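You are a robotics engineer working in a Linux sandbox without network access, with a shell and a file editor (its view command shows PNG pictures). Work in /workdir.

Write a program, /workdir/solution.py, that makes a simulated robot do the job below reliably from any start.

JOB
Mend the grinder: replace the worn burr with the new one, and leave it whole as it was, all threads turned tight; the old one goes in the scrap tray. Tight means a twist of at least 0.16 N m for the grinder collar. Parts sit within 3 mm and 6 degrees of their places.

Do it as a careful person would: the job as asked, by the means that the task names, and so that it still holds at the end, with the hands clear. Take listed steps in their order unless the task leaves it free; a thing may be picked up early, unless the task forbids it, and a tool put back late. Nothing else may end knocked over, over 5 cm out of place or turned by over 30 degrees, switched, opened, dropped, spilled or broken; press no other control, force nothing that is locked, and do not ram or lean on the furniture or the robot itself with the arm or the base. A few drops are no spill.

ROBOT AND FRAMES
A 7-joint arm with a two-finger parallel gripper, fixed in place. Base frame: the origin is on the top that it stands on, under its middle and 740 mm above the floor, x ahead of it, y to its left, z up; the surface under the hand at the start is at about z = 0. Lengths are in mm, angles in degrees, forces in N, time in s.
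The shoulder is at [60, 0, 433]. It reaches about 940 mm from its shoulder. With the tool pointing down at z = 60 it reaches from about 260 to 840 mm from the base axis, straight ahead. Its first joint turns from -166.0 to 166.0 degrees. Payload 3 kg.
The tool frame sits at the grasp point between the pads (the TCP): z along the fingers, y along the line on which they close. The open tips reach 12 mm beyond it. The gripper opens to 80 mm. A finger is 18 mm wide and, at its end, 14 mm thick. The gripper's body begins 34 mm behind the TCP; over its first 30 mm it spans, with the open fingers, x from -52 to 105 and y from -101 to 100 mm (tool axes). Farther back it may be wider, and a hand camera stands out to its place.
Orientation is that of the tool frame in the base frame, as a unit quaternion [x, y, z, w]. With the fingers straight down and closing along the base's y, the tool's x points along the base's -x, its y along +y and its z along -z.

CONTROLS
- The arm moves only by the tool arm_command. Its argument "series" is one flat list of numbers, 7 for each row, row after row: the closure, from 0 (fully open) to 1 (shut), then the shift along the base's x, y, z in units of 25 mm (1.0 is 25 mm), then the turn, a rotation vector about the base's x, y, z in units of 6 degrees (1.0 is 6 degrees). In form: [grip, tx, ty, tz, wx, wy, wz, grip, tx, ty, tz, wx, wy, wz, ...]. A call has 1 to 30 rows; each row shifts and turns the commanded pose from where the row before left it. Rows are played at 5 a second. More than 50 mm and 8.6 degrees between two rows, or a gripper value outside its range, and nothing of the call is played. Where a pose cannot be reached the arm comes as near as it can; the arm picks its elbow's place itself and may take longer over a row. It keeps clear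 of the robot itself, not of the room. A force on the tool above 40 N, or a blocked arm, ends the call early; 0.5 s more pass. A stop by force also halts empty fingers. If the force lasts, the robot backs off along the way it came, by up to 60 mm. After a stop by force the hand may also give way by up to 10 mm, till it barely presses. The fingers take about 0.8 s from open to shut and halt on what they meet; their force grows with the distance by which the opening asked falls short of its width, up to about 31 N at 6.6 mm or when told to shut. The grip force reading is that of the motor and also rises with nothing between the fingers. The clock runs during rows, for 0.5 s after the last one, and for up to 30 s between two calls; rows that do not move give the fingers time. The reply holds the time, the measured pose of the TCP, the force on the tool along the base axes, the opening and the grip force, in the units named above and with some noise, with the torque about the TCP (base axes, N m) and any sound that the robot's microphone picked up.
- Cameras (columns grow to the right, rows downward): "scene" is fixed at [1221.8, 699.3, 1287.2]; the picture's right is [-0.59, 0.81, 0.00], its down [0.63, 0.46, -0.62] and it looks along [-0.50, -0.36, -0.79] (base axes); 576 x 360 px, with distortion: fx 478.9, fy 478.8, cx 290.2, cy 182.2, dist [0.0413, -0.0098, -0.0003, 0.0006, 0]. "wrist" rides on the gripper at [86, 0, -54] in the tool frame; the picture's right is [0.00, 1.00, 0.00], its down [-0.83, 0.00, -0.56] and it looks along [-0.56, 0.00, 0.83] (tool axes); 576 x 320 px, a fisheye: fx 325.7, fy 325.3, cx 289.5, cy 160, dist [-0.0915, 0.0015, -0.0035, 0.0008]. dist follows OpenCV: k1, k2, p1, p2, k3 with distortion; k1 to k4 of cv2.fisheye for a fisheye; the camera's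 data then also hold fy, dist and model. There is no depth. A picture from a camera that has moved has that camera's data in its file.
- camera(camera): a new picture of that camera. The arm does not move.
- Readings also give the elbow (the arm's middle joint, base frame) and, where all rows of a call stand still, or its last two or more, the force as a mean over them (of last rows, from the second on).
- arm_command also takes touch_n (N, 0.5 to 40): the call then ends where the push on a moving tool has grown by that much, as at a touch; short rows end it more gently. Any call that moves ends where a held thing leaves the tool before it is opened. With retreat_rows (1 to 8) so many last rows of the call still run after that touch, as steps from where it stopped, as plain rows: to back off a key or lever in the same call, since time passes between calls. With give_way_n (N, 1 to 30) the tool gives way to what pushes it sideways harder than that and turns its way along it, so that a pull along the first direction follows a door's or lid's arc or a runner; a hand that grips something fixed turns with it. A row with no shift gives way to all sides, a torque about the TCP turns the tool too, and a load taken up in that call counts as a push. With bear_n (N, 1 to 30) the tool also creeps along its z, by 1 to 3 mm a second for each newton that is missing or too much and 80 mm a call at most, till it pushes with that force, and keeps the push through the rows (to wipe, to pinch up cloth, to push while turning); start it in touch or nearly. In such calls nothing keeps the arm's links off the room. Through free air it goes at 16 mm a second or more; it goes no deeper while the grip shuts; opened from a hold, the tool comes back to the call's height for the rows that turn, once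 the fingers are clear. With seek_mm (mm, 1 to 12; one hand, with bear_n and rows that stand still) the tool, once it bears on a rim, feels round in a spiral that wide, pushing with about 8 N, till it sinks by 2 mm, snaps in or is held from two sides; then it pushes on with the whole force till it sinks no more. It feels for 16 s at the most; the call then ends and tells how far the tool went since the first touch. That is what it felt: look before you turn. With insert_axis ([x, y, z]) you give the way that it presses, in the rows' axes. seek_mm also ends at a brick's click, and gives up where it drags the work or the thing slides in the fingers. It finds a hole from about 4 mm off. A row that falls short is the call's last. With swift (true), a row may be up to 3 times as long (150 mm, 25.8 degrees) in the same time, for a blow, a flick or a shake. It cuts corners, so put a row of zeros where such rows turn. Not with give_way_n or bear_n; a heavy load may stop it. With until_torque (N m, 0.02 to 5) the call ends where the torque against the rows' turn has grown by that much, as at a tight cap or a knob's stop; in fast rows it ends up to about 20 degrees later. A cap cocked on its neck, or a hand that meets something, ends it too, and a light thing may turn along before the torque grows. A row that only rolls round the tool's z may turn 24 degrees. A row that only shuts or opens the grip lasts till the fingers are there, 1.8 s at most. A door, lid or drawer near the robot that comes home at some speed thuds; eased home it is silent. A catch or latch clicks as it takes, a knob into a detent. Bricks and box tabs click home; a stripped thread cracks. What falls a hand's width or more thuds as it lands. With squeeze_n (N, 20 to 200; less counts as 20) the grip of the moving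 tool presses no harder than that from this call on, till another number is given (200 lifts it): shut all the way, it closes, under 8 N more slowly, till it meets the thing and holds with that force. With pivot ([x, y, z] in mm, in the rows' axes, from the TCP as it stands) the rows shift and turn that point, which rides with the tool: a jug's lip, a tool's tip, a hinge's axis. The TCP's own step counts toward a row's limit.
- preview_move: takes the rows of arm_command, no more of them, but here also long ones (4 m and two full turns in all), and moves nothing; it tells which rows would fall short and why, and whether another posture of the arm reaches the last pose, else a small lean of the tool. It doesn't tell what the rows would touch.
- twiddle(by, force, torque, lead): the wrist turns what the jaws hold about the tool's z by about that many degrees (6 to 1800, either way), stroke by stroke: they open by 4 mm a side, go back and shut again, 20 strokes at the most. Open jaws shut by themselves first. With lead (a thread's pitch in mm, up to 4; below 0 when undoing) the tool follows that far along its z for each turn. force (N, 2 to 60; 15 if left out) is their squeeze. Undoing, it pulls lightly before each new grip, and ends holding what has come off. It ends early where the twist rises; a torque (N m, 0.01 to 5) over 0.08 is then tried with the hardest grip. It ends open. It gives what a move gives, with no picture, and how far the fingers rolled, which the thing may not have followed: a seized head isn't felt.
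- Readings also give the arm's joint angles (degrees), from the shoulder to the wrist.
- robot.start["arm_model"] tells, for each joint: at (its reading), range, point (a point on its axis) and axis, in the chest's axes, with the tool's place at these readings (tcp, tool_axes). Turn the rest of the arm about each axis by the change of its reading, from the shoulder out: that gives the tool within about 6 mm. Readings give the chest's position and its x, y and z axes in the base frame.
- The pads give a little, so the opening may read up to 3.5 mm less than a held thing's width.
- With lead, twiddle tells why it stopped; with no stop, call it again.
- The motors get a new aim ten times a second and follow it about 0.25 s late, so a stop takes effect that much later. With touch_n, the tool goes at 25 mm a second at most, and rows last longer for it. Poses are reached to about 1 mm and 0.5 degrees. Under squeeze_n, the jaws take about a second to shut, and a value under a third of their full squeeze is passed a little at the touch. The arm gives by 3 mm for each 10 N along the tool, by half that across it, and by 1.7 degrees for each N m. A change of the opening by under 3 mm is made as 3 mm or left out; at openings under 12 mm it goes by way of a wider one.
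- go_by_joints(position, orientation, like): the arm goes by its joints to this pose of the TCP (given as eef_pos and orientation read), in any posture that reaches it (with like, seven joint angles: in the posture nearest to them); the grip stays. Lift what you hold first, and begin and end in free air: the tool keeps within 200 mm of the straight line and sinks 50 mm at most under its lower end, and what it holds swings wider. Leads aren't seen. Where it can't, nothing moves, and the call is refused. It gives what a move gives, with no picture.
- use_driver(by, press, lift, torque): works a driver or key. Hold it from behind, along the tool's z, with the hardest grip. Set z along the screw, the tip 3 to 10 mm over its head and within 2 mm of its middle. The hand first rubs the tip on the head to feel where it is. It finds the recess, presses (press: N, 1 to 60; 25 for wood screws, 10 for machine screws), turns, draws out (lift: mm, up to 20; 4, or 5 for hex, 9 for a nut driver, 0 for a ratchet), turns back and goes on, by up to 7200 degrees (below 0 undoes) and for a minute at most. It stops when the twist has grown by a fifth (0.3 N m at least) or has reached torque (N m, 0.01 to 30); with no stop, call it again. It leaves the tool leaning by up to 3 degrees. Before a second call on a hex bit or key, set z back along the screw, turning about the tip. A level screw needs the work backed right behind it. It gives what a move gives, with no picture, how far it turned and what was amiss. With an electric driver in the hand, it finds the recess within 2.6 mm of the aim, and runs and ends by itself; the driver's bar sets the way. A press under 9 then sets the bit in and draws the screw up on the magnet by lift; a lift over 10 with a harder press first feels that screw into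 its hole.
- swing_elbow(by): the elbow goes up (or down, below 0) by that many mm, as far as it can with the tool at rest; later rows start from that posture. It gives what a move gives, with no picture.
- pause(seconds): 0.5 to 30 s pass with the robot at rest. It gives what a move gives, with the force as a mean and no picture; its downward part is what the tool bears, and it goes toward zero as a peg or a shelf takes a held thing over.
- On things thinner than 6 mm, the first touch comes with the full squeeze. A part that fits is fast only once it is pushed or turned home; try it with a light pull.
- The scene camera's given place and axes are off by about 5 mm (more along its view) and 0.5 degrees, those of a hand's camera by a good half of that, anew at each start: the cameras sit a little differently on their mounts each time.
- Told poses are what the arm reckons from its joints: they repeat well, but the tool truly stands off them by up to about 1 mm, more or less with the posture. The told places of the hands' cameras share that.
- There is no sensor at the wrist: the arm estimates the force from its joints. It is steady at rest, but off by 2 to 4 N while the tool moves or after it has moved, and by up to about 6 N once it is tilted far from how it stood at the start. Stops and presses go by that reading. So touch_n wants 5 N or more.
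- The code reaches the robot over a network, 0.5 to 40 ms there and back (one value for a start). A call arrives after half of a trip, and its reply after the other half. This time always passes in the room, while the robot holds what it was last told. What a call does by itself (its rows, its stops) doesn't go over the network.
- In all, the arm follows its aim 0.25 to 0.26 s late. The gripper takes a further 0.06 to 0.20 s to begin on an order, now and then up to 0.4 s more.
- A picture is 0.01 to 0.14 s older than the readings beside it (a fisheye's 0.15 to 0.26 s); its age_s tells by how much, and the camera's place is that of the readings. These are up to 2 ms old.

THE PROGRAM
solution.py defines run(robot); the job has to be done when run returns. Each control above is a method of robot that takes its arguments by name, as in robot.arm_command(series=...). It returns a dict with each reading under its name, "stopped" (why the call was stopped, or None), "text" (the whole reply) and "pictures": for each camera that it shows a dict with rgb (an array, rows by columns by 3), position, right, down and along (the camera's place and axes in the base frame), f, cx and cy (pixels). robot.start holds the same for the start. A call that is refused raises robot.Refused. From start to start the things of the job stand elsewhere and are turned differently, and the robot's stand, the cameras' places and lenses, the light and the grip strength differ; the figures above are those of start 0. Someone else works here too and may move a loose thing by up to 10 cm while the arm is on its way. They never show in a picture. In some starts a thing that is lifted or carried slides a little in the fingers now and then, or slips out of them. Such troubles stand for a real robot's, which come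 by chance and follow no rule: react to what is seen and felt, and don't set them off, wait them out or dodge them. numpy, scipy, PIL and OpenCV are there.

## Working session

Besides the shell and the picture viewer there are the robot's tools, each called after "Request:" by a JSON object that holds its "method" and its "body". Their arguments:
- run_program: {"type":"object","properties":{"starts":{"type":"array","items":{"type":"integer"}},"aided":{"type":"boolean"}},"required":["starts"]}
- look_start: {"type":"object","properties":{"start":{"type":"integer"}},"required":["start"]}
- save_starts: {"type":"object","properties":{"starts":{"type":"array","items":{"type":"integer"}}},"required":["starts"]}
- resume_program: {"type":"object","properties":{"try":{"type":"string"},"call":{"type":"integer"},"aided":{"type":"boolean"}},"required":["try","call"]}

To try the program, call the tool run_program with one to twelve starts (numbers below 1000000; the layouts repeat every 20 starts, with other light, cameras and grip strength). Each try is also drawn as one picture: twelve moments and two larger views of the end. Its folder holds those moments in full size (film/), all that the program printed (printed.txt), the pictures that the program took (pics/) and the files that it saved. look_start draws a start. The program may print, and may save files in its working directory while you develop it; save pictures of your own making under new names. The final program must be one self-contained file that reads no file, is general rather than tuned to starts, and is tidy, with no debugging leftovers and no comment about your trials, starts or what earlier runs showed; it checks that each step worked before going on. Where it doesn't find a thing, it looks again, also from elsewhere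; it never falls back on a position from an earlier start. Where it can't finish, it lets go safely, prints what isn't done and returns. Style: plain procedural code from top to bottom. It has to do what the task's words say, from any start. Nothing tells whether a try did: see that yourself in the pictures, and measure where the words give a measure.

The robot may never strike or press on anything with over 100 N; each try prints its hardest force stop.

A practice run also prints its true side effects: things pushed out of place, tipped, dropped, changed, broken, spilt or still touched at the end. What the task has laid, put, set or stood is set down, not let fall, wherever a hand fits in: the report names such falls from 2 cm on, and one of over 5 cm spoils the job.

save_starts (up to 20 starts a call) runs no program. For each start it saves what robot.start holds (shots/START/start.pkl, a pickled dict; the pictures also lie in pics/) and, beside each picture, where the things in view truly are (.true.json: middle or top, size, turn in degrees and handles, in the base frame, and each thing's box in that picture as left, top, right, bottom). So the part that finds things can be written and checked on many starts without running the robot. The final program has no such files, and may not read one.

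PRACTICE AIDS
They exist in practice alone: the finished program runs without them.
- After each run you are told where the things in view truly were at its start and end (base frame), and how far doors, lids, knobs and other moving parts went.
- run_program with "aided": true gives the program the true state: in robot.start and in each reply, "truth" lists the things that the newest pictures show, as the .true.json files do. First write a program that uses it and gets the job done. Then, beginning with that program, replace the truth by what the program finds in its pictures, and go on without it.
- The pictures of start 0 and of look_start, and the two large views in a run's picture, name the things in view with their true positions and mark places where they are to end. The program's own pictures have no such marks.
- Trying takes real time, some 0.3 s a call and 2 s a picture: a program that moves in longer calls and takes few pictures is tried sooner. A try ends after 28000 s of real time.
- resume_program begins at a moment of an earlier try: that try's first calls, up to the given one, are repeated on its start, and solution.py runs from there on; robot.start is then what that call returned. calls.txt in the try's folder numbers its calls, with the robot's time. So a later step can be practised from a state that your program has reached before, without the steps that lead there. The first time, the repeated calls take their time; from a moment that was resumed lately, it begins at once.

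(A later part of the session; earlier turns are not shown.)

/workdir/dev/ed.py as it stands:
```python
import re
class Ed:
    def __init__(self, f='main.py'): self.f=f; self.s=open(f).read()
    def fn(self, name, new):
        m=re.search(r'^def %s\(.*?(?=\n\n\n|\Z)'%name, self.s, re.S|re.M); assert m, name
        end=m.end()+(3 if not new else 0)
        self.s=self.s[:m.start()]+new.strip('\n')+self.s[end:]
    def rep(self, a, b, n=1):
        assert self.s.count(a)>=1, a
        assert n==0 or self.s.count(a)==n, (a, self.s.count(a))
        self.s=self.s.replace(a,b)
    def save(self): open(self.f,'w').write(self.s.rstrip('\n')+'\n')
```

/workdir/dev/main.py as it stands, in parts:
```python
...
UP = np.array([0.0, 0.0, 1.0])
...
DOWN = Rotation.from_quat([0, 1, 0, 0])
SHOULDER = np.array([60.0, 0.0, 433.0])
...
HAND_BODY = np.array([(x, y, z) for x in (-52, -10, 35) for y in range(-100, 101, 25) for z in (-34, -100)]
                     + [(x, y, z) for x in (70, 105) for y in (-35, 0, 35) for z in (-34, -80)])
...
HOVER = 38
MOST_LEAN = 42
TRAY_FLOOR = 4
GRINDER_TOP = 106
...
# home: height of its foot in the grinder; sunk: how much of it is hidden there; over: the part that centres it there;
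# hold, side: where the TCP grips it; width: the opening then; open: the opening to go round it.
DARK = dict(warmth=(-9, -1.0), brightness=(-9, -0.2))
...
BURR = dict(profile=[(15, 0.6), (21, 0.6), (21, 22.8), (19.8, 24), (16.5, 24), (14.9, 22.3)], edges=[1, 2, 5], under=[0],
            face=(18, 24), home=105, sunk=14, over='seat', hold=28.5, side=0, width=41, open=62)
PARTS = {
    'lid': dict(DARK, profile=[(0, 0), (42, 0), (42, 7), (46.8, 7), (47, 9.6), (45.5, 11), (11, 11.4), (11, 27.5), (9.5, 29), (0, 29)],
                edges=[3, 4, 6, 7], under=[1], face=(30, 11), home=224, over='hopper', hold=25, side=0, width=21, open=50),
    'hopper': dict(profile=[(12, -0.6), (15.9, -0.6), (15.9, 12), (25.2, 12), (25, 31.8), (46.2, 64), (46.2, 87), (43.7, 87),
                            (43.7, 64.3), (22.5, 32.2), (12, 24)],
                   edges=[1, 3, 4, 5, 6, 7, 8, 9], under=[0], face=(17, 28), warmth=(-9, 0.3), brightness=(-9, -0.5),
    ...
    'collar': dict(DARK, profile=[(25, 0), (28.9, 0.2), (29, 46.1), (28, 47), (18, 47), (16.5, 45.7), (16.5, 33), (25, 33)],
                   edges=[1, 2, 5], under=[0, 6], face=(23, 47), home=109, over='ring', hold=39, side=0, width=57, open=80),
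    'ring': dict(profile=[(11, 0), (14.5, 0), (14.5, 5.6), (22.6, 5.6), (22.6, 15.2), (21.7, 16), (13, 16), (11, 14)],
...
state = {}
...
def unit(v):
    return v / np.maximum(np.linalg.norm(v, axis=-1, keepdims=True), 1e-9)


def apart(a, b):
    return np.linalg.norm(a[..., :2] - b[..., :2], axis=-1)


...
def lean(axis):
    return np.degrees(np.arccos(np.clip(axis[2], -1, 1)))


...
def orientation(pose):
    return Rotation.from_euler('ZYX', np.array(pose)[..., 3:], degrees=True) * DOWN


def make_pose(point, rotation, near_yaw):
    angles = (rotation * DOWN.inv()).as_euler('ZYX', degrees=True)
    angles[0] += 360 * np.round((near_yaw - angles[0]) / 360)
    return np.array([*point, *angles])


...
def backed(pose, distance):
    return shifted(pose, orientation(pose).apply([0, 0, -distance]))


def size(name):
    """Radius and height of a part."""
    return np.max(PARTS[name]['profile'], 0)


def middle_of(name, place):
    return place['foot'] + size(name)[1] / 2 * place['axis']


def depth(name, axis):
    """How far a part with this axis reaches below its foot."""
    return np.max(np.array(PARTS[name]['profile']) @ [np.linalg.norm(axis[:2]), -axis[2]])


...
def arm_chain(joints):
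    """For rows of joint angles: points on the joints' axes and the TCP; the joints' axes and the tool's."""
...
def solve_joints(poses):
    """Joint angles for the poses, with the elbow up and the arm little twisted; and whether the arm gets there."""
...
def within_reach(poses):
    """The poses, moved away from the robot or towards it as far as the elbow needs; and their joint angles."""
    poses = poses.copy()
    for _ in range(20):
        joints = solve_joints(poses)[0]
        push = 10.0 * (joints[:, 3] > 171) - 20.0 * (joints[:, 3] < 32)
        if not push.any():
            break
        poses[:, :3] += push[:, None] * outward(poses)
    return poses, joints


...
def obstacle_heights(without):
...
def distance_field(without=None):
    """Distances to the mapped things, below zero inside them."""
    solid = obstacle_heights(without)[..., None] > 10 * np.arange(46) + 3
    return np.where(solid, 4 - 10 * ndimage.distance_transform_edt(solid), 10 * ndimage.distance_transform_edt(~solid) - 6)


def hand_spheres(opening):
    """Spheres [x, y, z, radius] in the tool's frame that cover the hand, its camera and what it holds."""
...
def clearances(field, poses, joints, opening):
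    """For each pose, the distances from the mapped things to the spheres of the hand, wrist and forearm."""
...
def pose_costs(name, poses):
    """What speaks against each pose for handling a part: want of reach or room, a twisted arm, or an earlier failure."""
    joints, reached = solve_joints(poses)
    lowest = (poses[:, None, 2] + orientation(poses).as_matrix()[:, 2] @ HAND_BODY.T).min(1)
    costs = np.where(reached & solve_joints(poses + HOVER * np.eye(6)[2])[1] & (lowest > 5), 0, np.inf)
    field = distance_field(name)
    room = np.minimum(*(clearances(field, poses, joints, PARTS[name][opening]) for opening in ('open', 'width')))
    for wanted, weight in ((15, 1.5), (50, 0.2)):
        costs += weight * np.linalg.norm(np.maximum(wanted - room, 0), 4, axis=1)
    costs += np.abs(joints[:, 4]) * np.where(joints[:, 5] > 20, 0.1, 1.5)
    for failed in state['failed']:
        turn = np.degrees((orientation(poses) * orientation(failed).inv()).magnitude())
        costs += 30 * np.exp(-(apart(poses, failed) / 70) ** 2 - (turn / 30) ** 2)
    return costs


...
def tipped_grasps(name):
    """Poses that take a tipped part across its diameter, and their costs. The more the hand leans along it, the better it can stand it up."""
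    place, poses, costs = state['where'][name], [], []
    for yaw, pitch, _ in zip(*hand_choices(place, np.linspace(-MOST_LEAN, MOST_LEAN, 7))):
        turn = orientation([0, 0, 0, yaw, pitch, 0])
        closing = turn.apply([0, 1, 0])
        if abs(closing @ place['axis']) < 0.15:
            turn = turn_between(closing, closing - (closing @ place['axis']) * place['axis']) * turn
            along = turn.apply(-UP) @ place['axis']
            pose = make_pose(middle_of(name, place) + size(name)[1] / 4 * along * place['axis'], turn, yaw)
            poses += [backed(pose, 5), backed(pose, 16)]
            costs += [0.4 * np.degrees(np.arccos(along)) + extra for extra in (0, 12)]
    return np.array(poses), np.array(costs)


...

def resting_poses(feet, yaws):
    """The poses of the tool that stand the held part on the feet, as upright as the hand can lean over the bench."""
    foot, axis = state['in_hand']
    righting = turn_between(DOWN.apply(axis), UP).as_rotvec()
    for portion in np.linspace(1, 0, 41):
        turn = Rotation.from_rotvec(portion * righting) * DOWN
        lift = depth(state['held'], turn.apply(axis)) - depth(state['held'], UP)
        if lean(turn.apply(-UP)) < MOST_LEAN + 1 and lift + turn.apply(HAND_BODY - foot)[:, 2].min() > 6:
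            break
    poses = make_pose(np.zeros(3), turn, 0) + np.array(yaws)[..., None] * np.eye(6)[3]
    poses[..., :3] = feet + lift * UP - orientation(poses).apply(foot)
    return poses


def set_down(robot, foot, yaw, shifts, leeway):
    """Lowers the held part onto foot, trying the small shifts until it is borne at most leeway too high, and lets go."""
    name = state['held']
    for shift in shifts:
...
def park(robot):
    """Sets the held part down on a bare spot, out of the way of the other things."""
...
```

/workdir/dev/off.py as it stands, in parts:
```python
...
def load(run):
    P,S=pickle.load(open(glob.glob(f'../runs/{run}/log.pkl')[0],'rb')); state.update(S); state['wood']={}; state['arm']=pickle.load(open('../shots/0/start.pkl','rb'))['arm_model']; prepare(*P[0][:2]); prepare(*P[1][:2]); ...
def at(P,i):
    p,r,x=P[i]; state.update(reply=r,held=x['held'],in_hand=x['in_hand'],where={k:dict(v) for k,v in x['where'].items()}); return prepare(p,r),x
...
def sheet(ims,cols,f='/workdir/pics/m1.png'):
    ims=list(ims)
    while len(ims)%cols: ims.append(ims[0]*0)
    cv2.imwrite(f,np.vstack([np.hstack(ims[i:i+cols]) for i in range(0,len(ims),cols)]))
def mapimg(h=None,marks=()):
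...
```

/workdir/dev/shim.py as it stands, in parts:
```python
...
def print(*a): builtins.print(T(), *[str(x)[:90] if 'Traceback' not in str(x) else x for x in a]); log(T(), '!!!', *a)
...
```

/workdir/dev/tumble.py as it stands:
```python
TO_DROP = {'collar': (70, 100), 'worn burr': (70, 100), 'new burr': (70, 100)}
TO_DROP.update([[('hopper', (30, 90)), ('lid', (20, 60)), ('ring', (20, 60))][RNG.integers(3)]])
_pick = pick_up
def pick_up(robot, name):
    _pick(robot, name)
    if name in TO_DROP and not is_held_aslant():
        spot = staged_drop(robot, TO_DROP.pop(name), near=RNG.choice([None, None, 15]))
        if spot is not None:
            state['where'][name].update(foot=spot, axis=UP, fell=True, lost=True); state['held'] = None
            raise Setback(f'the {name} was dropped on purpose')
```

```bash
cd /workdir/dev; export OMP_NUM_THREADS=1; cat > e64.py <<'EOF'
from ed import *
e=Ed()
e.rep('''        joints = solve_joints(poses)[0]
        push = 10.0 * (joints[:, 3] > 171) - 20.0 * (joints[:, 3] < 32)
''','''        joints, reached = solve_joints(poses)
        push = 10.0 * (joints[:, 3] > 171) - 20.0 * (joints[:, 3] < np.where(reached, 32, 60))
''')
e.rep("MOST_LEAN = 42\n","")
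e.rep("np.linspace(-MOST_LEAN, MOST_LEAN, 7)","range(-28, 43, 14)")
e.rep('''            along = turn.apply(-UP) @ place['axis']
            pose = make_pose(middle_of(name, place) + size(name)[1] / 4 * along * place['axis'], turn, yaw)
            poses += [backed(pose, 5), backed(pose, 16)]
            costs += [0.4 * np.degrees(np.arccos(along)) + extra for extra in (0, 12)]
''','''            axis = turn.inv().apply(place['axis'])
            pose = make_pose(middle_of(name, place) - size(name)[1] / 4 * axis[2] * place['axis'], turn, yaw)
            left = lean(-axis) - (55 if axis[0] > 0 else 27)  # the camera limits the lean to its side
            poses += [backed(pose, 5), backed(pose, 16)]
            costs += [left, left + 12]
''')
e.rep("if lean(turn.apply(-UP)) < MOST_LEAN + 1 and","if lean(turn.apply(-UP)) < np.clip(lean(-axis) - 25, 40, 60) and")
e.rep("for wanted, weight in ((15, 1.5), (50, 0.2)):","for wanted, weight in ((4, 8), (15, 1.5), (50, 0.2)):")
e.save()
EOF
python3 e64.py; cat > t62.py <<'EOF'
from off import *
import re
seen=set()
def fake(robot,foot,yaw,shifts,leeway):
    pose=resting_poses(foot,yaw); j,ok=solve_joints(pose[None]); c=clearances(distance_field(state['held']),pose[None],j,80)[0]
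    print('  %s lean %.0f room %.0f j %s reach %.0f'%(foot[:2],pose[4],c.min(),np.round(j[0]).astype(int),apart(foot,SHOULDER)),end='')
main.set_down=fake
for d in sorted(glob.glob('../runs/03[01]_start*'),key=lambda d:int(d.split('start')[1])%20):
    s=int(d.split('start')[1])
    if s%20 in seen: continue
    seen.add(s%20); P=load(d.split('/')[-1])
    print(s%20,end='')
    for name,which in (('collar',0),('new burr',0)):
        i=[i for i,p in enumerate(P) if p[2]['held']==name][which]; at(P,i); state['failed']=[]
        H=size(name)[1]; state['in_hand']=np.array([[-H/2,0,5.],[1,0,0]])
        try: park(None)
        except Exception as e: print(' ',e,end='')
    print()
EOF
python3 t62.py
```

```text
0  [680.1 290. ] lean 58 room 12 j [ 58  80 -32  67 -25  61 -53] reach 685  [640.1 290. ] lean 50 room 37 j [ 46  81 -18  53 -17  83 -41] reach 649
1  [445.9 373.1] lean 58 room 2 j [ 44  76   0  58   0 104   0] reach 537  [305.9 233.1] lean 50 room -1 j [-32  61  40 145   1  18  47] reach 339
2  [ 713.2 -125.7] lean 58 room 13 j [-47  77  33  75  25  58  51] reach 665  [ 493.2 -145.7] lean 50 room 4 j [-19  57   0  97   0  76   0] reach 457
3  [268.7 655.2] lean 58 room 14 j [105  80 -32  66 -25  62 -53] reach 688  [308.7 695.2] lean 50 room -9 j [ 91  90 -26  40 -22  68 -61] reach 738
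4  [425.4 393.4] lean 58 room 3 j [ 47  76   0  58   0 104   0] reach 537  [305.4 253.4] lean 50 room -0 j [-28  62  40 143   2  19  48] reach 353
5  [445.9 393.2] lean 58 room 1 j [ -7  69  40 105  20  44  46] reach 551  [305.9 233.2] lean 50 room -1 j [-32  61  40 145   1  18  47] reach 339
6  [381.7 537.7] lean 58 room 7 j [18 73 35 87 24 53 49] reach 627  [341.7 197.7] lean 50 room -2 j [-40  62  40 144   1  19  47] reach 344
7  [380.6 537. ] lean 58 room 1 j [17 73 36 87 24 53 49] reach 625  [320.6 217. ] lean 50 room -10 j [-36  61  40 145   1  18  47] reach 339
8  [550.8 419.9] lean 58 room 14 j [ 2 75 34 81 25 55 50] reach 646  [670.8 359.9] lean 50 room -5 j [ 4 81 28 61 22 59 58] reach 709
9  [ 614.9 -288.9] lean 58 room 15 j [ -4  81 -20  55 -20  89 -40] reach 626  [ 714.9 -308.9] lean 50 room 20 j [ -1  85 -27  52 -22  63 -59] reach 724
10  [520.  420.1] lean 58 room 30 j [ 0 73 36 88 24 52 49] reach 623  [520.  320.1] lean 50 room -2 j [ 47  70  -9  70 -10  86 -19] reach 560
11  [710.1 320.1] lean 58 room 20 j [ 51  89 -30  45 -26  71 -58] reach 725  [610.1 340.1] lean 50 room 44 j [ 52  81 -18  54 -17  82 -41] reach 647
12  [630.3 200. ] lean 58 room 5 j [-25  72  37  93  23  50  48] reach 604  [690.3 140. ] lean 50 room -4 j [-23  72  32  84  21  48  53] reach 646
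13  [380.7 537. ] lean 58 room 6 j [18 73 36 87 24 53 49] reach 625  [420.7 537. ] lean 50 room -6 j [20 72 32 84 21 49 53] reach 647
14  [649.8 340. ] lean 58 room 26 j [ 63  79 -32  69 -25  61 -53] reach 681  [589.8 160. ] lean 50 room 3 j [ 30  69  -9  72 -10  85 -19] reach 553
15  [673.2 -65.8] lean 58 room 19 j [-30  79  20  60  20  86  39] reach 617  [ 553.2 -365.8] lean 50 room -3 j [-77  69  34  93  20  44  52] reach 614
16  [405.6 654. ] lean 58 room 19 j [104  87 -49  76 -20  27 -66] reach 740  [345.6 554. ] lean 50 room -2 j [102  70 -33  91 -21  45 -52] reach 623
17  [269.6 615.3] lean 58 room 11 j [ 89  96 -20  26 -20 101 -44] reach 650  [249.6 655.3] lean 50 room 14 j [105  76 -30  72 -22  54 -56] reach 682
18  [770.2 179.9] lean 58 room 3 j [-8 94 29 35 26 75 59] reach 733  [390.2 -80.1] lean 50 room 19 j [-59  49  26 134  15  42  25] reach 340
19  [105.5 693.6] lean 58 room 19 j [55 82 32 63 25 63 54] reach 695  [205.5 553.6] lean 50 room 4 j [75 78  0 54  0 98  0] reach 572
```

```bash
cd /workdir/dev; export OMP_NUM_THREADS=1; sed -i 's/np.clip(lean(-axis) - 25, 40, 60)/37/' main.py; sed -e "s/state\['in_hand'\]=np.array(\[\[-H\/2,0,5.\],\[1,0,0\]\])/a=np.array([np.sin(1.08),0,-np.cos(1.08)]); state['in_hand']=np.array([-a*H*.62+[0,0,5],a])/" t62.py > t63.py; python3 t63.py
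```

```text
0  [ 360.1 -150. ] lean 36 room 19 j [ 19  42 -29 145 -10  25 -32] reach 335  [640.1 290. ] lean 36 room 24 j [ 35  78  -7  51  -7  84 -23] reach 649
1  [445.9 373.1] lean 36 room 5 j [44 55  0 94  0 67  0] reach 537  [305.9 233.1] lean 36 room 8 j [-21  54  36 150  -3   5  58] reach 339
2  [393.2 -85.7] lean 36 room 14 j [-58  42  29 144  11  26  32] reach 344  [ 553.2 -205.7] lean 36 room -2 j [-23  58   0  91   0  67   0] reach 534
3  [248.7 635.2] lean 36 room 24 j [57 69 15 69 14 66 43] reach 663  [348.7 555.2] lean 36 room -2 j [ 82  66 -16  80 -14  60 -41] reach 626
4  [125.4 333.4] lean 36 room 2 j [ 34  42  29 145  10  25  32] reach 340  [125.4 333.4] lean 36 room -13 j [ 35  45  27 142   9  25  32] reach 340
5  [325.9 553.2] lean 36 room 14 j [55 65  8 73  8 74 21] reach 614  [305.9 233.2] lean 36 room 10 j [-21  54  36 150  -3   5  58] reach 339
6  [361.7 537.7] lean 36 room 14 j [51 66  8 72  8 75 21] reach 617  [341.7 197.7] lean 36 room 23 j [-29  54  37 149  -2   5  58] reach 344
7  [380.6 537. ] lean 36 room 6 j [27 61 28 98 16 36 61] reach 625  [140.6 337. ] lean 36 room -7 j [ 13  54  37 149  -2   5  58] reach 346
8  [710.8 339.9] lean 36 room 19 j [ 8 76 22 60 17 54 66] reach 734  [690.8 359.9] lean 36 room 11 j [10 77 22 61 17 53 65] reach 726
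9  [ 514.9 -388.9] lean 36 room 24 j [-30  63  -8  79  -8  71 -21] reach 599  [ 714.9 -308.9] lean 36 room 26 j [ -5  77 -22  62 -17  52 -65] reach 724
10  [520.  400.1] lean 36 room 47 j [  7  60  30 101  16  34  60] reach 610  [660.  340.1] lean 36 room -1 j [ 54  71 -24  76 -17  45 -63] reach 690
11  [ 370.1 -119.9] lean 36 room 10 j [ 24  42 -29 146 -10  25 -32] reach 332  [590.1 340.1] lean 36 room 56 j [ 42  73  -7  62  -7  78 -22] reach 630
12  [630.3 180. ] lean 36 room 14 j [ 7 63  8 79  8 71 21] reach 598  [690.3 140. ] lean 36 room -1 j [-17  65  27  90  16  39  61] reach 646
13  [340.7 537. ] lean 36 room 14 j [53 64  8 76  8 73 21] reach 606  [420.7 537. ] lean 36 room -2 j [27 65 27 90 16 39 61] reach 647
14  [629.8 340. ] lean 36 room 39 j [ 48  69 -15  69 -14  66 -43] reach 664  [589.8 260. ] lean 36 room -1 j [ 4 61 17 91 14 54 39] reach 590
15  [673.2 -65.8] lean 36 room 35 j [-39  60  29 100  16  35  60] reach 617  [ 733.2 -205.8] lean 36 room -2 j [-29  88  14  35  13  81  46] reach 704
16  [405.6 654. ] lean 36 room 26 j [ 88  73 -30  78 -14  25 -89] reach 740  [345.6 574. ] lean 36 room -3 j [55 76  7 56  7 82 22] reach 641
17  [369.6 555.3] lean 36 room 16 j [ 70  70  -8  64  -8  79 -22] reach 636  [249.6 635.3] lean 36 room 24 j [ 80  87  -7  34  -7  92 -24] reach 663
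18  [770.2 179.9] lean 36 room 15 j [  39   71  -28   88   -1   -1 -128] reach 733  [650.2 139.9] lean 36 room -1 j [-21  62  29 100  15  33  59] reach 607
19  [385.5 653.6] lean 36 room 37 j [ 91  72 -31  81 -14  23 -89] reach 730  [205.5 553.6] lean 36 room 4 j [75 63  0 79  0 73  0] reach 572
```

```bash
cd /workdir/dev; export OMP_NUM_THREADS=1; cat > t64.py <<'EOF'
from off import *
ims=[]
def fake(robot,foot,yaw,shifts,leeway):
    pose=resting_poses(foot,yaw); j,ok=solve_joints(pose[None]); c=clearances(distance_field(state['held']),pose[None],j,62)[0]
    print('  %s lean %.0f room %.0f #%d/%d'%(foot[:2],pose[4],c.min(),c.argmin(),len(c)))
    sp=hand_spheres(56); W=orientation(pose).apply(sp[:,:3])+pose[:3]; pts,_=arm_chain(j)
    ims.append(mapimg(obstacle_heights(None),[(p,3,(0,0,0)) for p in W]+[(p,55,(255,0,255)) for p in pts[0][4:7]]+[(f,4,(0,160,0)) for f in FE[0]]))
main.set_down=fake
FE=[0]; cp=main.choose_pose
def spy(name,poses,costs):
    j,ok=solve_joints(poses); c=clearances(distance_field(name),poses,j,62).min(1); pc=pose_costs(name,poses); tot=costs+pc; b=np.argmin(tot); good=np.isfinite(tot)&(c>12)
    g=np.argmin(np.where(good,tot,1e9))
    print(len(poses),'cands; reach',np.isfinite(pc).sum(),'good',good.sum(),'best %.0f+%.0f; best good %.0f+%.0f'%(costs[b],pc[b],costs[g],pc[g]),end=''); FE[0]=poses[::10]
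    return cp(name,poses,costs)
main.choose_pose=spy
seen=set()
for d in sorted(glob.glob('../runs/03[01]_start*'),key=lambda d:int(d.split('start')[1])%20):
    s=int(d.split('start')[1])
    if s%20 in seen or s%20 not in (2,4,10,12,14,15): continue
    seen.add(s%20); P=load(d.split('/')[-1]); name='new burr'
    i=[i for i,p in enumerate(P) if p[2]['held']==name][0]; at(P,i); state['failed']=[]
    H=size(name)[1]; a=np.array([np.sin(1.08),0,-np.cos(1.08)]); state['in_hand']=np.array([-a*H*.62+[0,0,5],a]); print(s%20,end=' '); park(None)
sheet(ims,3)
EOF
python3 t64.py
```

```text
2 1590 cands; reach 1329 good 28 best 86+112; best good 200+12  [ 553.2 -205.7] lean 36 room -2 #6/130
4 850 cands; reach 695 good 0 best 135+202; best good 446+180  [125.4 333.4] lean 36 room -13 #70/130
10 1320 cands; reach 1086 good 53 best 83+30; best good 317+13  [660.  340.1] lean 36 room 5 #68/130
12 1050 cands; reach 909 good 0 best 106+87; best good 337+49  [690.3 140. ] lean 36 room -1 #14/130
14 1070 cands; reach 906 good 3 best 83+54; best good 227+12  [589.8 260. ] lean 36 room 3 #34/130
15 1270 cands; reach 1048 good 18 best 89+46; best good 424+10  [ 733.2 -205.8] lean 36 room 3 #3/130
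```

View /workdir/pics/m1.png

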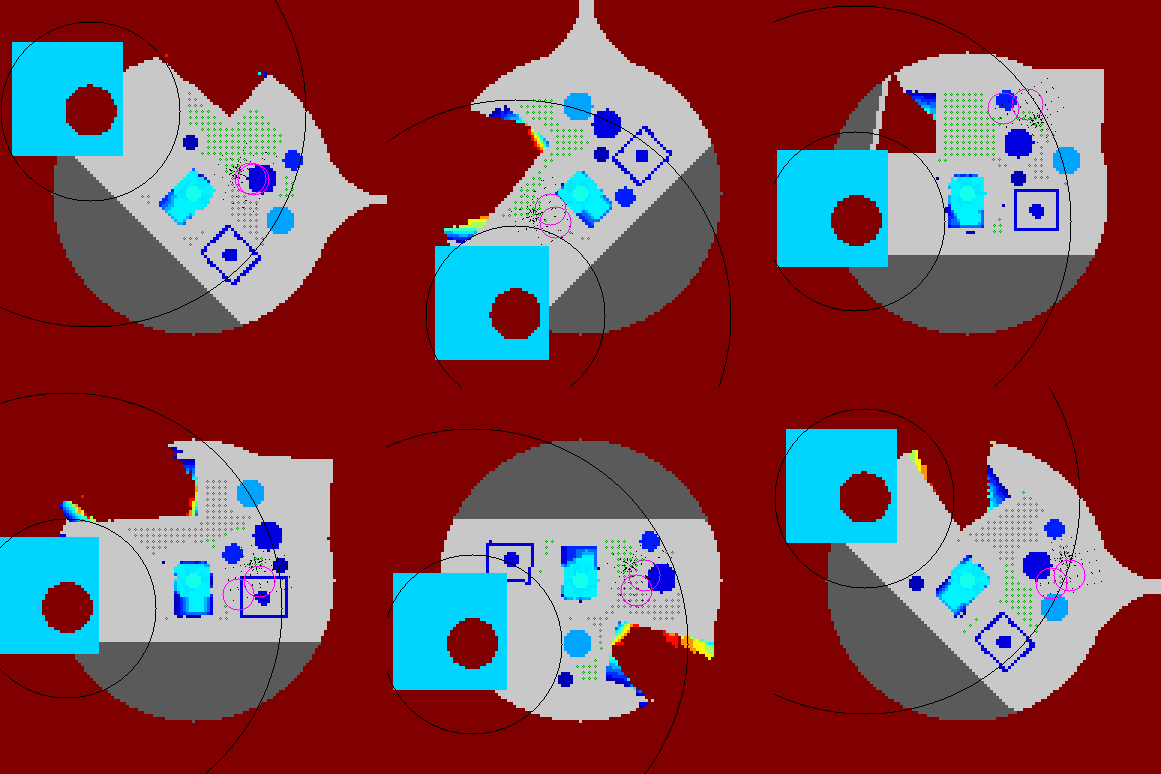

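```bash
cd /workdir/dev; export OMP_NUM_THREADS=1; cat > e65.py <<'EOF'
from ed import *
e=Ed()
e.fn('resting_poses','''
def resting_poses(feet, yaws):
    """The poses of the tool that stand the held part on the feet.

    A part that was taken lying is only turned so far that it settles upright, or as far as the hand can lean over the bench.
    """
    name, (foot, axis) = state['held'], state['in_hand']
    needed = lean(-axis) - (PARTS[name].get('settles', 0) if lean(-axis) > 45 else 0)
    for angle in np.linspace(min(needed, 60), 0, 31):
        turn = Rotation.from_rotvec(angle * unit(np.cross(DOWN.apply(axis), UP)), degrees=True) * DOWN
        lift = depth(name, turn.apply(axis)) - depth(name, UP)
        if lift + turn.apply(HAND_BODY - foot)[:, 2].min() > 6:
            break
    poses = make_pose(np.zeros(3), turn, 0) + np.array(yaws)[..., None] * np.eye(6)[3]
    poses[..., :3] = feet + lift * UP - orientation(poses).apply(foot)
    return poses
''')
e.rep("hold=28.5, side=0, width=41, open=62)","hold=28.5, side=0, width=41, open=62, settles=42)")
e.rep("hold=39, side=0, width=57, open=80)","hold=39, side=0, width=57, open=80, settles=31)")
e.rep("width: the opening then; open: the opening to go round it.","width: the opening then; open: the opening to go round it;\n# settles: a tilt from which it surely falls back onto its foot.")
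e.save()
EOF
python3 e65.py; python3 t63.py | awk '{print $1,$5,$7,"|",$(NF-13),$(NF-11),$(NF-10)}' | tr '\n' ';'; cat main.py shim.py drop.py tumble.py > ../solution.py
```

```text
0 ] 31 | 20 32 j;1 31 5 | 20 14 j;2 31 27 | lean room 9;3 31 7 | lean room 8;4 31 -3 | 20 -2 j;5 31 17 | 20 8 j;6 31 20 | 20 8 j;7 lean room | 20 -1 j;8 31 19 | lean room 20;9 lean room | lean room 36;10 31 44 | lean room 22;11 lean room | 20 43 j;12 lean room | 20 3 j;13 lean room | 20 0 j;14 lean room | 20 13 j;15 31 49 | lean room 13;16 lean room | 20 9 j;17 31 22 | 20 27 j;18 31 24 | 20 20 j;19 31 32 | 20 9 j;
```

Request:
{"method": "run_program", "body": {"starts": [1,2,4,6,9,10,12,16], "aided": true}}

```text
start 1: the program ran to its end; ended at 1500 s after 634 calls; force stops 0; side effects: none; picture: runs/036_start1/film.png
truly, at the start (base frame, mm): new burr middle [269.0, 221.0, 12.0], turned -95.0 degrees; bean hopper middle [276.0, 403.0, 187.0], turned 45.0 degrees; hopper lid middle [276.0, 403.0, 239.0], turned 45.0 degrees; grinder collar middle [276.0, 403.0, 133.0], turned 45.0 degrees; scrap tray top [481.0, 523.0, 4.0], turned 45.0 degrees
truly, at the end (base frame, mm): new burr middle [269.0, 221.0, 12.0], turned -95.0 degrees; pressure ring middle [276.0, 403.0, 132.0], turned 45.0 degrees; bean hopper middle [263.0, 696.0, 44.0], turned 164.0 degrees; hopper lid middle [387.0, 654.0, 15.0], turned 32.0 degrees; grinder collar middle [241.0, 557.0, 24.0], turned -63.0 degrees; worn burr middle [276.0, 403.0, 117.0], turned 45.0 degrees; scrap tray top [498.0, 525.0, 4.0], turned 45.0 degrees; scrap tray middle [498.0, 525.0, 14.0], turned 45.0 degrees; grinder body middle [295.0, 384.0, 64.0], turned 45.0 degrees; leaflet middle [-2.0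, 464.0, 133.0], turned 45.0 degrees
[72 116s] the hopper was dropped on purpose; trying again
[209 462s] the collar was dropped on purpose; trying again
[278 650s] the collar does not stand on the bench; trying again
[324 763s] the collar does not stand on the bench; trying again
[367 867s] the collar does not stand on the bench; trying again
[414 986s] the collar does not stand on the bench; trying again
[421 996s] the fingers met something beside the collar; trying again
[468 1106s] the collar does not stand on the bench; trying again
[510 1203s] the collar does not stand on the bench; trying again
[559 1323s] the collar does not stand on the bench; trying again
[579 1369s] the hand did not get through; trying again
[580 1371s] Giving up: the hand did not get through. Not done: unscrew the collar, put the ring aside, scrap the worn burr, put in the new burr, put back
[585 1386s] the hand did not get through; trying again
[590 1396s] the hand did not get through; trying again
[600 1419s] the hand did not get through; trying again
[606 1438s] the hand did not get through; trying again
[611 1448s] the hand did not get through; trying again
[621 1471s] the hand did not get through; trying again
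[634 1500s] real 1616 s, cpu 353

start 2: the program ran to its end; ended at 1308 s after 637 calls; force stops 2, the hardest at 60 N; side effects: none; picture: runs/036_start2/film.png
truly, at the start (base frame, mm): new burr middle [181.0, -229.0, 12.0], turned -10.0 degrees; bean hopper middle [403.0, -276.0, 187.0], turned -45.0 degrees; hopper lid middle [403.0, -276.0, 239.0], turned -45.0 degrees; grinder collar middle [403.0, -276.0, 133.0], turned -45.0 degrees; scrap tray top [523.0, -481.0, 4.0], turned -45.0 degrees
truly, at the end (base frame, mm): 
[55 82s] the lid was dropped on purpose; trying again
[172 342s] the collar was dropped on purpose; trying again
[249 519s] the worn burr was dropped on purpose; trying again
[304 616s] the new burr slipped out of the fingers; trying again
[339 685s] the fingers met something beside the new burr; trying again
[352 704s] the fingers met something beside the new burr; trying again
[366 725s] the fingers met something beside the new burr; trying again
[381 746s] the fingers met something beside the new burr; trying again
[414 814s] the fingers met something beside the new burr; trying again
[428 838s] the fingers met something beside the new burr; trying again
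[636 1305s] The grinder is mended.
[637 1308s] real 1332 s, cpu 179

start 4: the program ran to its end; ended at 1133 s after 502 calls; force stops 0; side effects: none; picture: runs/036_start4/film.png
truly, at the start (base frame, mm): new burr middle [206.0, 287.0, 12.0], turned -25.0 degrees; bean hopper middle [276.0, 403.0, 187.0], turned 45.0 degrees; hopper lid middle [276.0, 403.0, 239.0], turned 45.0 degrees; grinder collar middle [276.0, 403.0, 133.0], turned 45.0 degrees; scrap tray top [481.0, 523.0, 4.0], turned 45.0 degrees
truly, at the end (base frame, mm): new burr middle [206.0, 287.0, 12.0], turned -25.0 degrees; pressure ring middle [276.0, 403.0, 132.0], turned 45.0 degrees; bean hopper middle [248.0, 715.0, 44.0], turned -164.0 degrees; hopper lid middle [345.0, 673.0, 15.0], turned -171.0 degrees; grinder collar middle [288.0, 573.0, 29.0], turned 69.0 degrees; worn burr middle [276.0, 403.0, 117.0], turned 45.0 degrees; scrap tray top [485.0, 521.0, 4.0], turned 47.0 degrees; grinder body middle [295.0, 384.0, 64.0], turned 45.0 degrees; scrap tray middle [485.0, 521.0, 14.0], turned 47.0 degrees; leaflet middle [-33.0, 468.0, 133.0], turned 50.0 degrees
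[53 82s] the lid was dropped on purpose; trying again
[176 352s] the collar was dropped on purpose; trying again
[244 529s] the collar does not stand on the bench; trying again
[284 624s] the collar does not stand on the bench; trying again
[330 736s] the collar does not stand on the bench; trying again
[379 853s] the collar does not stand on the bench; trying again
[420 945s] the collar does not stand on the bench; trying again
[469 1067s] the collar does not stand on the bench; trying again
[480 1088s] the fingers met something beside the collar; trying again
[490 1108s] the fingers met something beside the collar; trying again
[500 1128s] the fingers met something beside the collar; trying again
[501 1130s] Giving up: the fingers met something beside the collar. Not done: unscrew the collar, put the ring aside, scrap the worn burr, put in the new burr, put back
[502 1133s] real 1226 s, cpu 262

start 6: the program ran to its end; ended at 1438 s after 622 calls; force stops 0; side effects: none; picture: runs/036_start6/film.png
truly, at the start (base frame, mm): new burr middle [288.0, 215.0, 12.0], turned -83.0 degrees; bean hopper middle [311.0, 368.0, 187.0], turned 45.0 degrees; hopper lid middle [311.0, 368.0, 239.0], turned 45.0 degrees; grinder collar middle [311.0, 368.0, 133.0], turned 45.0 degrees; scrap tray top [516.0, 488.0, 4.0], turned 45.0 degrees; leaflet middle [-50.0, 418.0, 133.0], turned 39.0 degrees
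truly, at the end (base frame, mm): new burr middle [288.0, 215.0, 12.0], turned -83.0 degrees; pressure ring middle [311.0, 368.0, 132.0], turned 45.0 degrees; bean hopper middle [221.0, 658.0, 44.0], turned 106.0 degrees; hopper lid middle [381.0, 658.0, 15.0], turned 38.0 degrees; grinder collar middle [334.0, 497.0, 29.0], turned 149.0 degrees; worn burr middle [311.0, 368.0, 117.0], turned 45.0 degrees; scrap tray top [541.0, 511.0, 4.0], turned 49.0 degrees; grinder body middle [331.0, 348.0, 64.0], turned 45.0 degrees; scrap tray middle [541.0, 511.0, 14.0], turned 49.0 degrees; leaflet middle [-50.0, 418.0, 133.0], turned 39.0 degrees
[72 117s] the hopper was dropped on purpose; trying again
[97 188s] the hand did not get through; trying again
[207 454s] the collar slipped out of the fingers; trying again
[267 612s] the collar does not stand on the bench; trying again
[317 737s] the collar does not stand on the bench; trying again
[362 841s] the collar does not stand on the bench; trying again
[408 948s] the collar does not stand on the bench; trying again
[453 1050s] the collar does not stand on the bench; trying again
[495 1148s] the collar does not stand on the bench; trying again
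[538 1244s] the collar does not stand on the bench; trying again
[580 1342s] the collar does not stand on the bench; trying again
[620 1433s] the collar does not stand on the bench; trying again
[621 1435s] Giving up: the collar does not stand on the bench. Not done: unscrew the collar, put the ring aside, scrap the worn burr, put in the new burr, put back
[622 1438s] real 1558 s, cpu 392

start 9: the program ran to its end; ended at 1462 s after 699 calls; force stops 0; side effects: none; picture: runs/036_start9/film.png
truly, at the start (base frame, mm): new burr middle [724.0, -279.0, 12.0], turned 70.0 degrees; bean hopper middle [445.0, -219.0, 187.0], turned 135.0 degrees; hopper lid middle [445.0, -219.0, 239.0], turned 135.0 degrees; grinder collar middle [445.0, -219.0, 133.0], turned 135.0 degrees; scrap tray top [325.0, -14.0, 4.0], turned 135.0 degrees; grinder body middle [465.0, -200.0, 64.0], turned 135.0 degrees; leaflet middle [413.0, -596.0, 133.0], turned 141.0 degrees
truly, at the end (base frame, mm): bean hopper middle [445.0, -219.0, 187.0], turned 137.0 degrees; hopper lid middle [444.0, -219.0, 239.0], turned 56.0 degrees; grinder collar middle [445.0, -219.0, 133.0], turned 155.0 degrees; worn burr middle [321.0, -14.0, 16.0], turned 153.0 degrees; scrap tray top [325.0, -14.0, 4.0], turned 135.0 degrees; grinder body middle [465.0, -200.0, 64.0], turned 135.0 degrees
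[61 91s] the lid was dropped on purpose; trying again
solution.py:414: RuntimeWarning: invalid value encountered in divide
  scores += sample(found, (onto_level(pic, middle + shifts, patch[2]) - patch)[:, :2] / 2 + 24, 0) / len(points)
[187 366s] the collar was dropped on purpose; trying again
[247 535s] the collar does not stand on the bench; trying again
[326 701s] the worn burr was dropped on purpose; trying again
[448 944s] the new burr was dropped on purpose; trying again
[698 1458s] The grinder is mended.
[699 1462s] real 1504 s, cpu 242

start 10: the program ran to its end; ended at 1348 s after 634 calls; force stops 0; side effects: none; picture: runs/036_start10/film.png
truly, at the start (base frame, mm): new burr middle [279.0, -32.0, 12.0], turned -158.0 degrees; bean hopper middle [430.0, 90.0, 187.0], turned 0.0 degrees; hopper lid middle [430.0, 90.0, 239.0], turned 0.0 degrees; grinder collar middle [430.0, 90.0, 133.0], turned 0.0 degrees; scrap tray top [660.0, 30.0, 4.0], turned 0.0 degrees; grinder body middle [430.0, 63.0, 64.0], turned 0.0 degrees
truly, at the end (base frame, mm): bean hopper middle [429.0, 89.0, 187.0], turned 3.0 degrees; hopper lid middle [429.0, 90.0, 239.0], turned 67.0 degrees; grinder collar middle [430.0, 89.0, 133.0], turned -47.0 degrees; worn burr middle [661.0, 32.0, 16.0], turned -109.0 degrees; scrap tray top [658.0, 29.0, 4.0], turned 0.0 degrees; grinder body middle [430.0, 62.0, 64.0], turned -1.0 degrees
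[52 81s] the lid was dropped on purpose; trying again
[172 350s] the collar was dropped on purpose; trying again
[203 440s] the collar slipped out of the fingers; trying again
[263 596s] the collar does not stand on the bench; trying again
[337 754s] the worn burr was dropped on purpose; trying again
[422 908s] the new burr was dropped on purpose; trying again
[633 1345s] The grinder is mended.
[634 1348s] real 1408 s, cpu 207

start 12: the program ran to its end; ended at 794 s after 318 calls; force stops 0; side effects: none; picture: runs/036_start12/film.png
truly, at the start (base frame, mm): new burr middle [349.0, 44.0, 12.0], turned -84.0 degrees; bean hopper middle [480.0, 90.0, 187.0], turned 0.0 degrees; hopper lid middle [480.0, 90.0, 239.0], turned 0.0 degrees; grinder collar middle [480.0, 90.0, 133.0], turned 0.0 degrees; scrap tray top [710.0, 30.0, 4.0], turned 0.0 degrees; leaflet middle [279.0, 392.0, 133.0], turned 4.0 degrees
truly, at the end (base frame, mm): new burr middle [349.0, 44.0, 12.0], turned -84.0 degrees; pressure ring middle [480.0, 90.0, 132.0], turned 0.0 degrees; bean hopper middle [726.0, 120.0, 45.0], turned 171.0 degrees; hopper lid middle [730.0, 240.0, 15.0], turned -8.0 degrees; grinder collar middle [480.0, 90.0, 133.0], turned 0.0 degrees; scrap tray top [710.0, 29.0, 4.0], turned 0.0 degrees; scrap tray middle [710.0, 29.0, 14.0], turned 0.0 degrees; grinder body middle [480.0, 62.0, 64.0], turned 0.0 degrees
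[71 112s] the hopper was dropped on purpose; trying again
[94 180s] the hand met something at the lying hopper; trying again
[122 257s] the hand met something at the lying hopper; trying again
[148 333s] the hand met something at the lying hopper; trying again
[176 410s] the hand met something at the lying hopper; trying again
[204 485s] the hand met something at the lying hopper; trying again
[232 560s] the hand met something at the lying hopper; trying again
[260 638s] the hand met something at the lying hopper; trying again
[286 709s] the hand met something at the lying hopper; trying again
[316 790s] the hand met something at the lying hopper; trying again
[317 791s] Giving up: the hand met something at the lying hopper. Not done: put the hopper aside, unscrew the collar, put the ring aside, scrap the worn burr, put in 
[318 794s] real 1204 s, cpu 431

start 16: the program ran to its end; ended at 852 s after 383 calls; force stops 0; side effects: none; picture: runs/036_start16/film.png
truly, at the start (base frame, mm): new burr middle [282.0, 252.0, 12.0], turned 25.0 degrees; bean hopper middle [276.0, 403.0, 187.0], turned 45.0 degrees; hopper lid middle [276.0, 403.0, 239.0], turned 45.0 degrees; grinder collar middle [276.0, 403.0, 133.0], turned 45.0 degrees; scrap tray top [481.0, 523.0, 4.0], turned 45.0 degrees; grinder body middle [295.0, 384.0, 64.0], turned 45.0 degrees
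truly, at the end (base frame, mm): 
[134 244s] the collar was dropped on purpose; trying again
[196 412s] the collar does not stand on the bench; trying again
[239 512s] the collar does not stand on the bench; trying again
[298 662s] the ring was dropped on purpose; trying again
[326 729s] the fingers met something beside the ring; trying again
[333 738s] the fingers met something beside the ring; trying again
[342 758s] the hand did not get through; trying again
[351 778s] the fingers met something beside the ring; trying again
[358 789s] the fingers met something beside the ring; trying again
[382 832s] Giving up: the ring lies upside down. Not done: put the ring aside, scrap the worn burr, put in the new burr, put back the ring, put back 
[383 852s] real 936 s, cpu 179
```

```bash
cd /workdir/runs; for s in 6 4 1; do echo == $s; grep -A200 -E "collar (was dropped|slipped)" 036_start$s/log.txt | grep -E "grip|down|search|stop" | cut -c1-175 | head -15; done
```

```text
== 6
[225 480s] pic 31 search collar [436.9 282.2  29.8] lean [ 46.3 -33.8] m 0.77 tilt 91 TRUE [455.0, 268.0] z[-7.0, 65.0] tilt 90
[233 524s] grip collar [462.9 263.   33.7 144.1 -28.   -0. ] err [-0.7  1.   0.3 -0.2  0.1 -0. ] op 56.9 j [   5.   47.   21.  123.   18.   28. -139.]
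[242 543s]    down False [0.5 0.2 0.6] F [-0.6, -0.7, 2.8] [351.6 532.2  29.   30.7  31.2   0. ] [52. 62.  8. 79.  7. 68. 21.]
[264 579s] pic 37 search collar [350.3 531.8  47. ] lean [-0.3  0.1] m 0.76 tilt 180 
[275 624s] grip collar [350.5 533.3  39.7 256.4 -14.    0.1] err [-0.3  0.4  0.2 -0.1 -0.  -0.3] op 56.9 j [  61.   54.    1.   95.   -6.   44. -190.]
[287 655s]    down False [-0.5  0.3 -1.3] F [-1.1, -0.2, 3.2] [375.2 541.8  27.1 -30.9  60.    0. ] [18. 73. 34. 86. 27. 55. 47.]
[310 696s] pic 44 search collar [395.7 530.1  29.4] lean [-48.8  30. ] m 0.78 tilt 90 TRUE [375.0, 542.0] z[-11.0, 69.0] tilt 90
[327 754s] grip collar [375.7 542.5  34.3 148.6  -0.    0. ] err [-0.5 -0.4  0.1  0.1  0.2 -0.1] op 56.7 j [ 58.  53.   2. 102.  -4.  25. -86.]
[334 766s]    down False [0.6 0.1 0.1] F [0.8, -0.6, 1.9] [326.9 565.8  27.4 153.2 -35.8   0. ] [  31.   62.   30.   98.   14.   35. -118.]
[354 794s] pic 51 search collar [340.  564.4  28.9] lean [-51.1  26. ] m 0.77 tilt 91 TRUE [318.0, 575.0] z[-12.0, 70.0] tilt 90
[373 862s] grip collar [319.1 574.9  45.2 152.8  -0.   -0. ] err [ 0.1 -0.  -0.2  0.2  0.3  0.2] op 55.6 j [ 64.  52.   2. 102.  -4.  26. -85.]
[380 874s]    down False [ 0.8  0.5 -0. ] F [-0.2, -1.5, 1.8] [314.3 581.6  35.2 155.7 -40.    0. ] [  31.   64.   31.   94.   16.   40. -120.]
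[400 902s] pic 58 search collar [310.7 573.8  29.6] lean [-53.   21.7] m 0.76 tilt 91 TRUE [288.0, 582.0] z[-9.0, 67.0] tilt 90
[420 972s] grip collar [296.2 579.5  33.5 157.8 -28.    0. ] err [ 0.2 -0.2  0.2 -0.1  0.   0.6] op 57.4 j [  43.   59.   22.   98.   16.   33. -116.]
[428 986s]    down False [-0.   0.4 -0.1] F [0.5, 0.5, 3.2] [333.4 570.5  20.3 123.2 -32.    0. ] [ 27.  63.  34. 108.   8.   8. -88.]
== 4
[195 380s] pic 26 search collar [388.4 593.2  47.3] lean [-0.   0.4] m 0.79 tilt 180 TRUE [389.0, 593.0] z[0.0, 47.0] tilt 180
[204 425s] grip collar [390.3 592.   38.3 136.3 -28.   -0.7] err [-0.4 -0.5 -0.2  0.   0.  -0.1] op 57.1 j [  35.   63.   25.   91.   13.   27. -101.]
[214 447s]    down False [0.2 0.4 5.1] F [0.7, -0.5, 0.0] [336.3 577.5  19.5 -25.7  58.    1.4] [25. 73. 34. 84. 27. 53. 48.]
[237 487s] pic 32 search collar [350.2 558.1  29.5] lean [-50.3  27.4] m 0.80 tilt 90 TRUE [330.0, 570.0] z[-3.0, 61.0] tilt 90
[254 546s] grip collar [328.9 569.5  44.9 152.1  -0.   -0. ] err [ 0.  -0.1  0.1 -0.1  0.   0. ] op 55.7 j [ 62.  52.   2. 102.  -4.  26. -85.]
[262 561s]    down False [0.7 0.4 0.2] F [2.9, 0.8, 1.3] [338.1 569.   35.7 213.6 -39.7  -0. ] [  53.   76.   11.   53.    6.   88. -156.]
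[281 590s] pic 39 search collar [350.9 558.8  29.7] lean [-45.3 -35.1] m 0.76 tilt 90 TRUE [333.0, 544.0] z[-12.0, 70.0] tilt 90
[295 646s] grip collar [338.4 549.5  33.7  38.2  28.    0.1] err [ 0.1  0.5  0.4  0.2  0.1 -0.3] op 56.6 j [56. 64.  6. 77.  5. 66. 18.]
[303 662s]    down False [0.  0.1 2.3] F [1.2, -0.4, -0.9] [335.7 577.7  22.5 -26.4  60.   -0. ] [25. 74. 34. 82. 27. 56. 49.]
[326 702s] pic 46 search collar [242.6 611.7  47.7] lean [-0.3  0.2] m 0.78 tilt 180 
[341 761s] grip collar [252.4 607.9  44.3 -26.4  42.    0. ] err [ 0.4  0.6  0.2  0.1 -0.1  0. ] op 56.4 j [36. 64. 32. 96. 22. 34. 60.]
[352 784s]    down False [ 0.4  1.4 -0.7] F [1.8, -0.7, 0.0] [341.3 575.8  33.4 153.6 -38.    0. ] [  33.   63.   27.   92.   20.   40. -121.]
[372 814s] pic 53 search collar [353.1 561.2  29.6] lean [-51.3  25.6] m 0.79 tilt 90 TRUE [333.0, 572.0] z[-9.0, 67.0] tilt 90
[389 869s] grip collar [331.8 571.8  45.1 153.3  -0.    0. ] err [0.1 0.7 0.2 0.2 0.2 0.1] op 55.2 j [ 62.  53.   2. 101.  -4.  27. -86.]
[396 884s]    down False [-0.1  0.3  0.2] F [2.7, -1.2, -0.1] [358.8 577.1  35.6 152.  -41.2  -0. ] [  30.   65.   30.   90.   19.   43. -121.]
== 1
[228 491s] pic 31 search collar [347.2 501.6  47.2] lean [0.1 0.1] m 0.70 tilt 180 TRUE [347.0, 500.0] z[0.0, 47.0] tilt 180
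[235 531s] grip collar [347.4 502.6  39.3 225.2 -14.    0.4] err [-0.8  0.1  0.6  0.2  0.2 -0.1] op 57.6 j [  58.   51.    2.  103.    3.   40. -169.]
[247 561s]    down False [ 1.   0.6 -0.5] F [3.0, -1.0, 2.4] [339.8 577.4  26.6 -26.5  60.   -0. ] [25. 74. 33. 81. 27. 57. 49.]
[270 602s] pic 37 search collar [360.  554.3  29.4] lean [-52.6  22.6] m 0.78 tilt 91 TRUE [338.0, 562.0] z[-6.0, 63.0] tilt 90
[289 672s] grip collar [344.2 560.9  44.4 156.7 -14.    0.1] err [ 0.  -0.3 -0.4  0.2 -0.1  0.1] op 56.0 j [  48.   54.   14.  100.    6.   29. -106.]
[296 683s]    down False [0.6 0.5 0.4] F [0.7, 0.9, 1.0] [337.7 577.8  32.6 153.5 -38.    0. ] [  32.   63.   28.   93.   18.   40. -120.]
[316 712s] pic 44 search collar [267.6 611.6  46.9] lean [-0.   0.4] m 0.72 tilt 180 
[332 776s] grip collar [276.  605.6  44.8 -33.8  42.   -0.1] err [ 0.4 -0.2 -0.8 -0.2  0.  -0.3] op 57.0 j [32. 65. 34. 98. 24. 30. 62.]
[343 801s]    down False [ 0.8  0.5 -6.7] F [0.8, 1.1, 3.1] [340.4 576.3  33.6 153.5 -38.   -0. ] [  33.   63.   27.   92.   20.   40. -122.]
[363 832s] pic 51 search collar [349.6 579.5  30.2] lean [-51.3  25.5] m 0.75 tilt 91 TRUE [328.0, 589.0] z[-2.0, 61.0] tilt 90
[378 889s] grip collar [334.2 586.7  45.  -26.7  14.    0. ] err [-0.9 -0.6 -0.5 -0.1 -0.  -0.4] op 56.0 j [53. 55. 11. 97. 10. 30. 78.]
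[385 901s]    down False [-0.6  0.3  0.3] F [2.8, 0.5, 2.2] [345.  574.7  28.6 -26.5  60.   -0. ] [25. 74. 32. 81. 28. 58. 48.]
[408 942s] pic 58 search collar [321.3 581.8  30. ] lean [-56.1 -11.4] m 0.74 tilt 91 TRUE [298.0, 576.0] z[-12.0, 70.0] tilt 90
[421 996s]    stop {'step': 4, 'touch_n': 7} [ 4.4  1.   8.4  0.1 -0.1  0.3]
[429 1006s] grip collar [316.1 580.2  42.4  10.8  42.   -0.1] err [ 0.3 -0.4  1.2 -0.1  0.3  0.1] op 56.2 j [48. 71. 15. 67. 16. 74. 38.]
```

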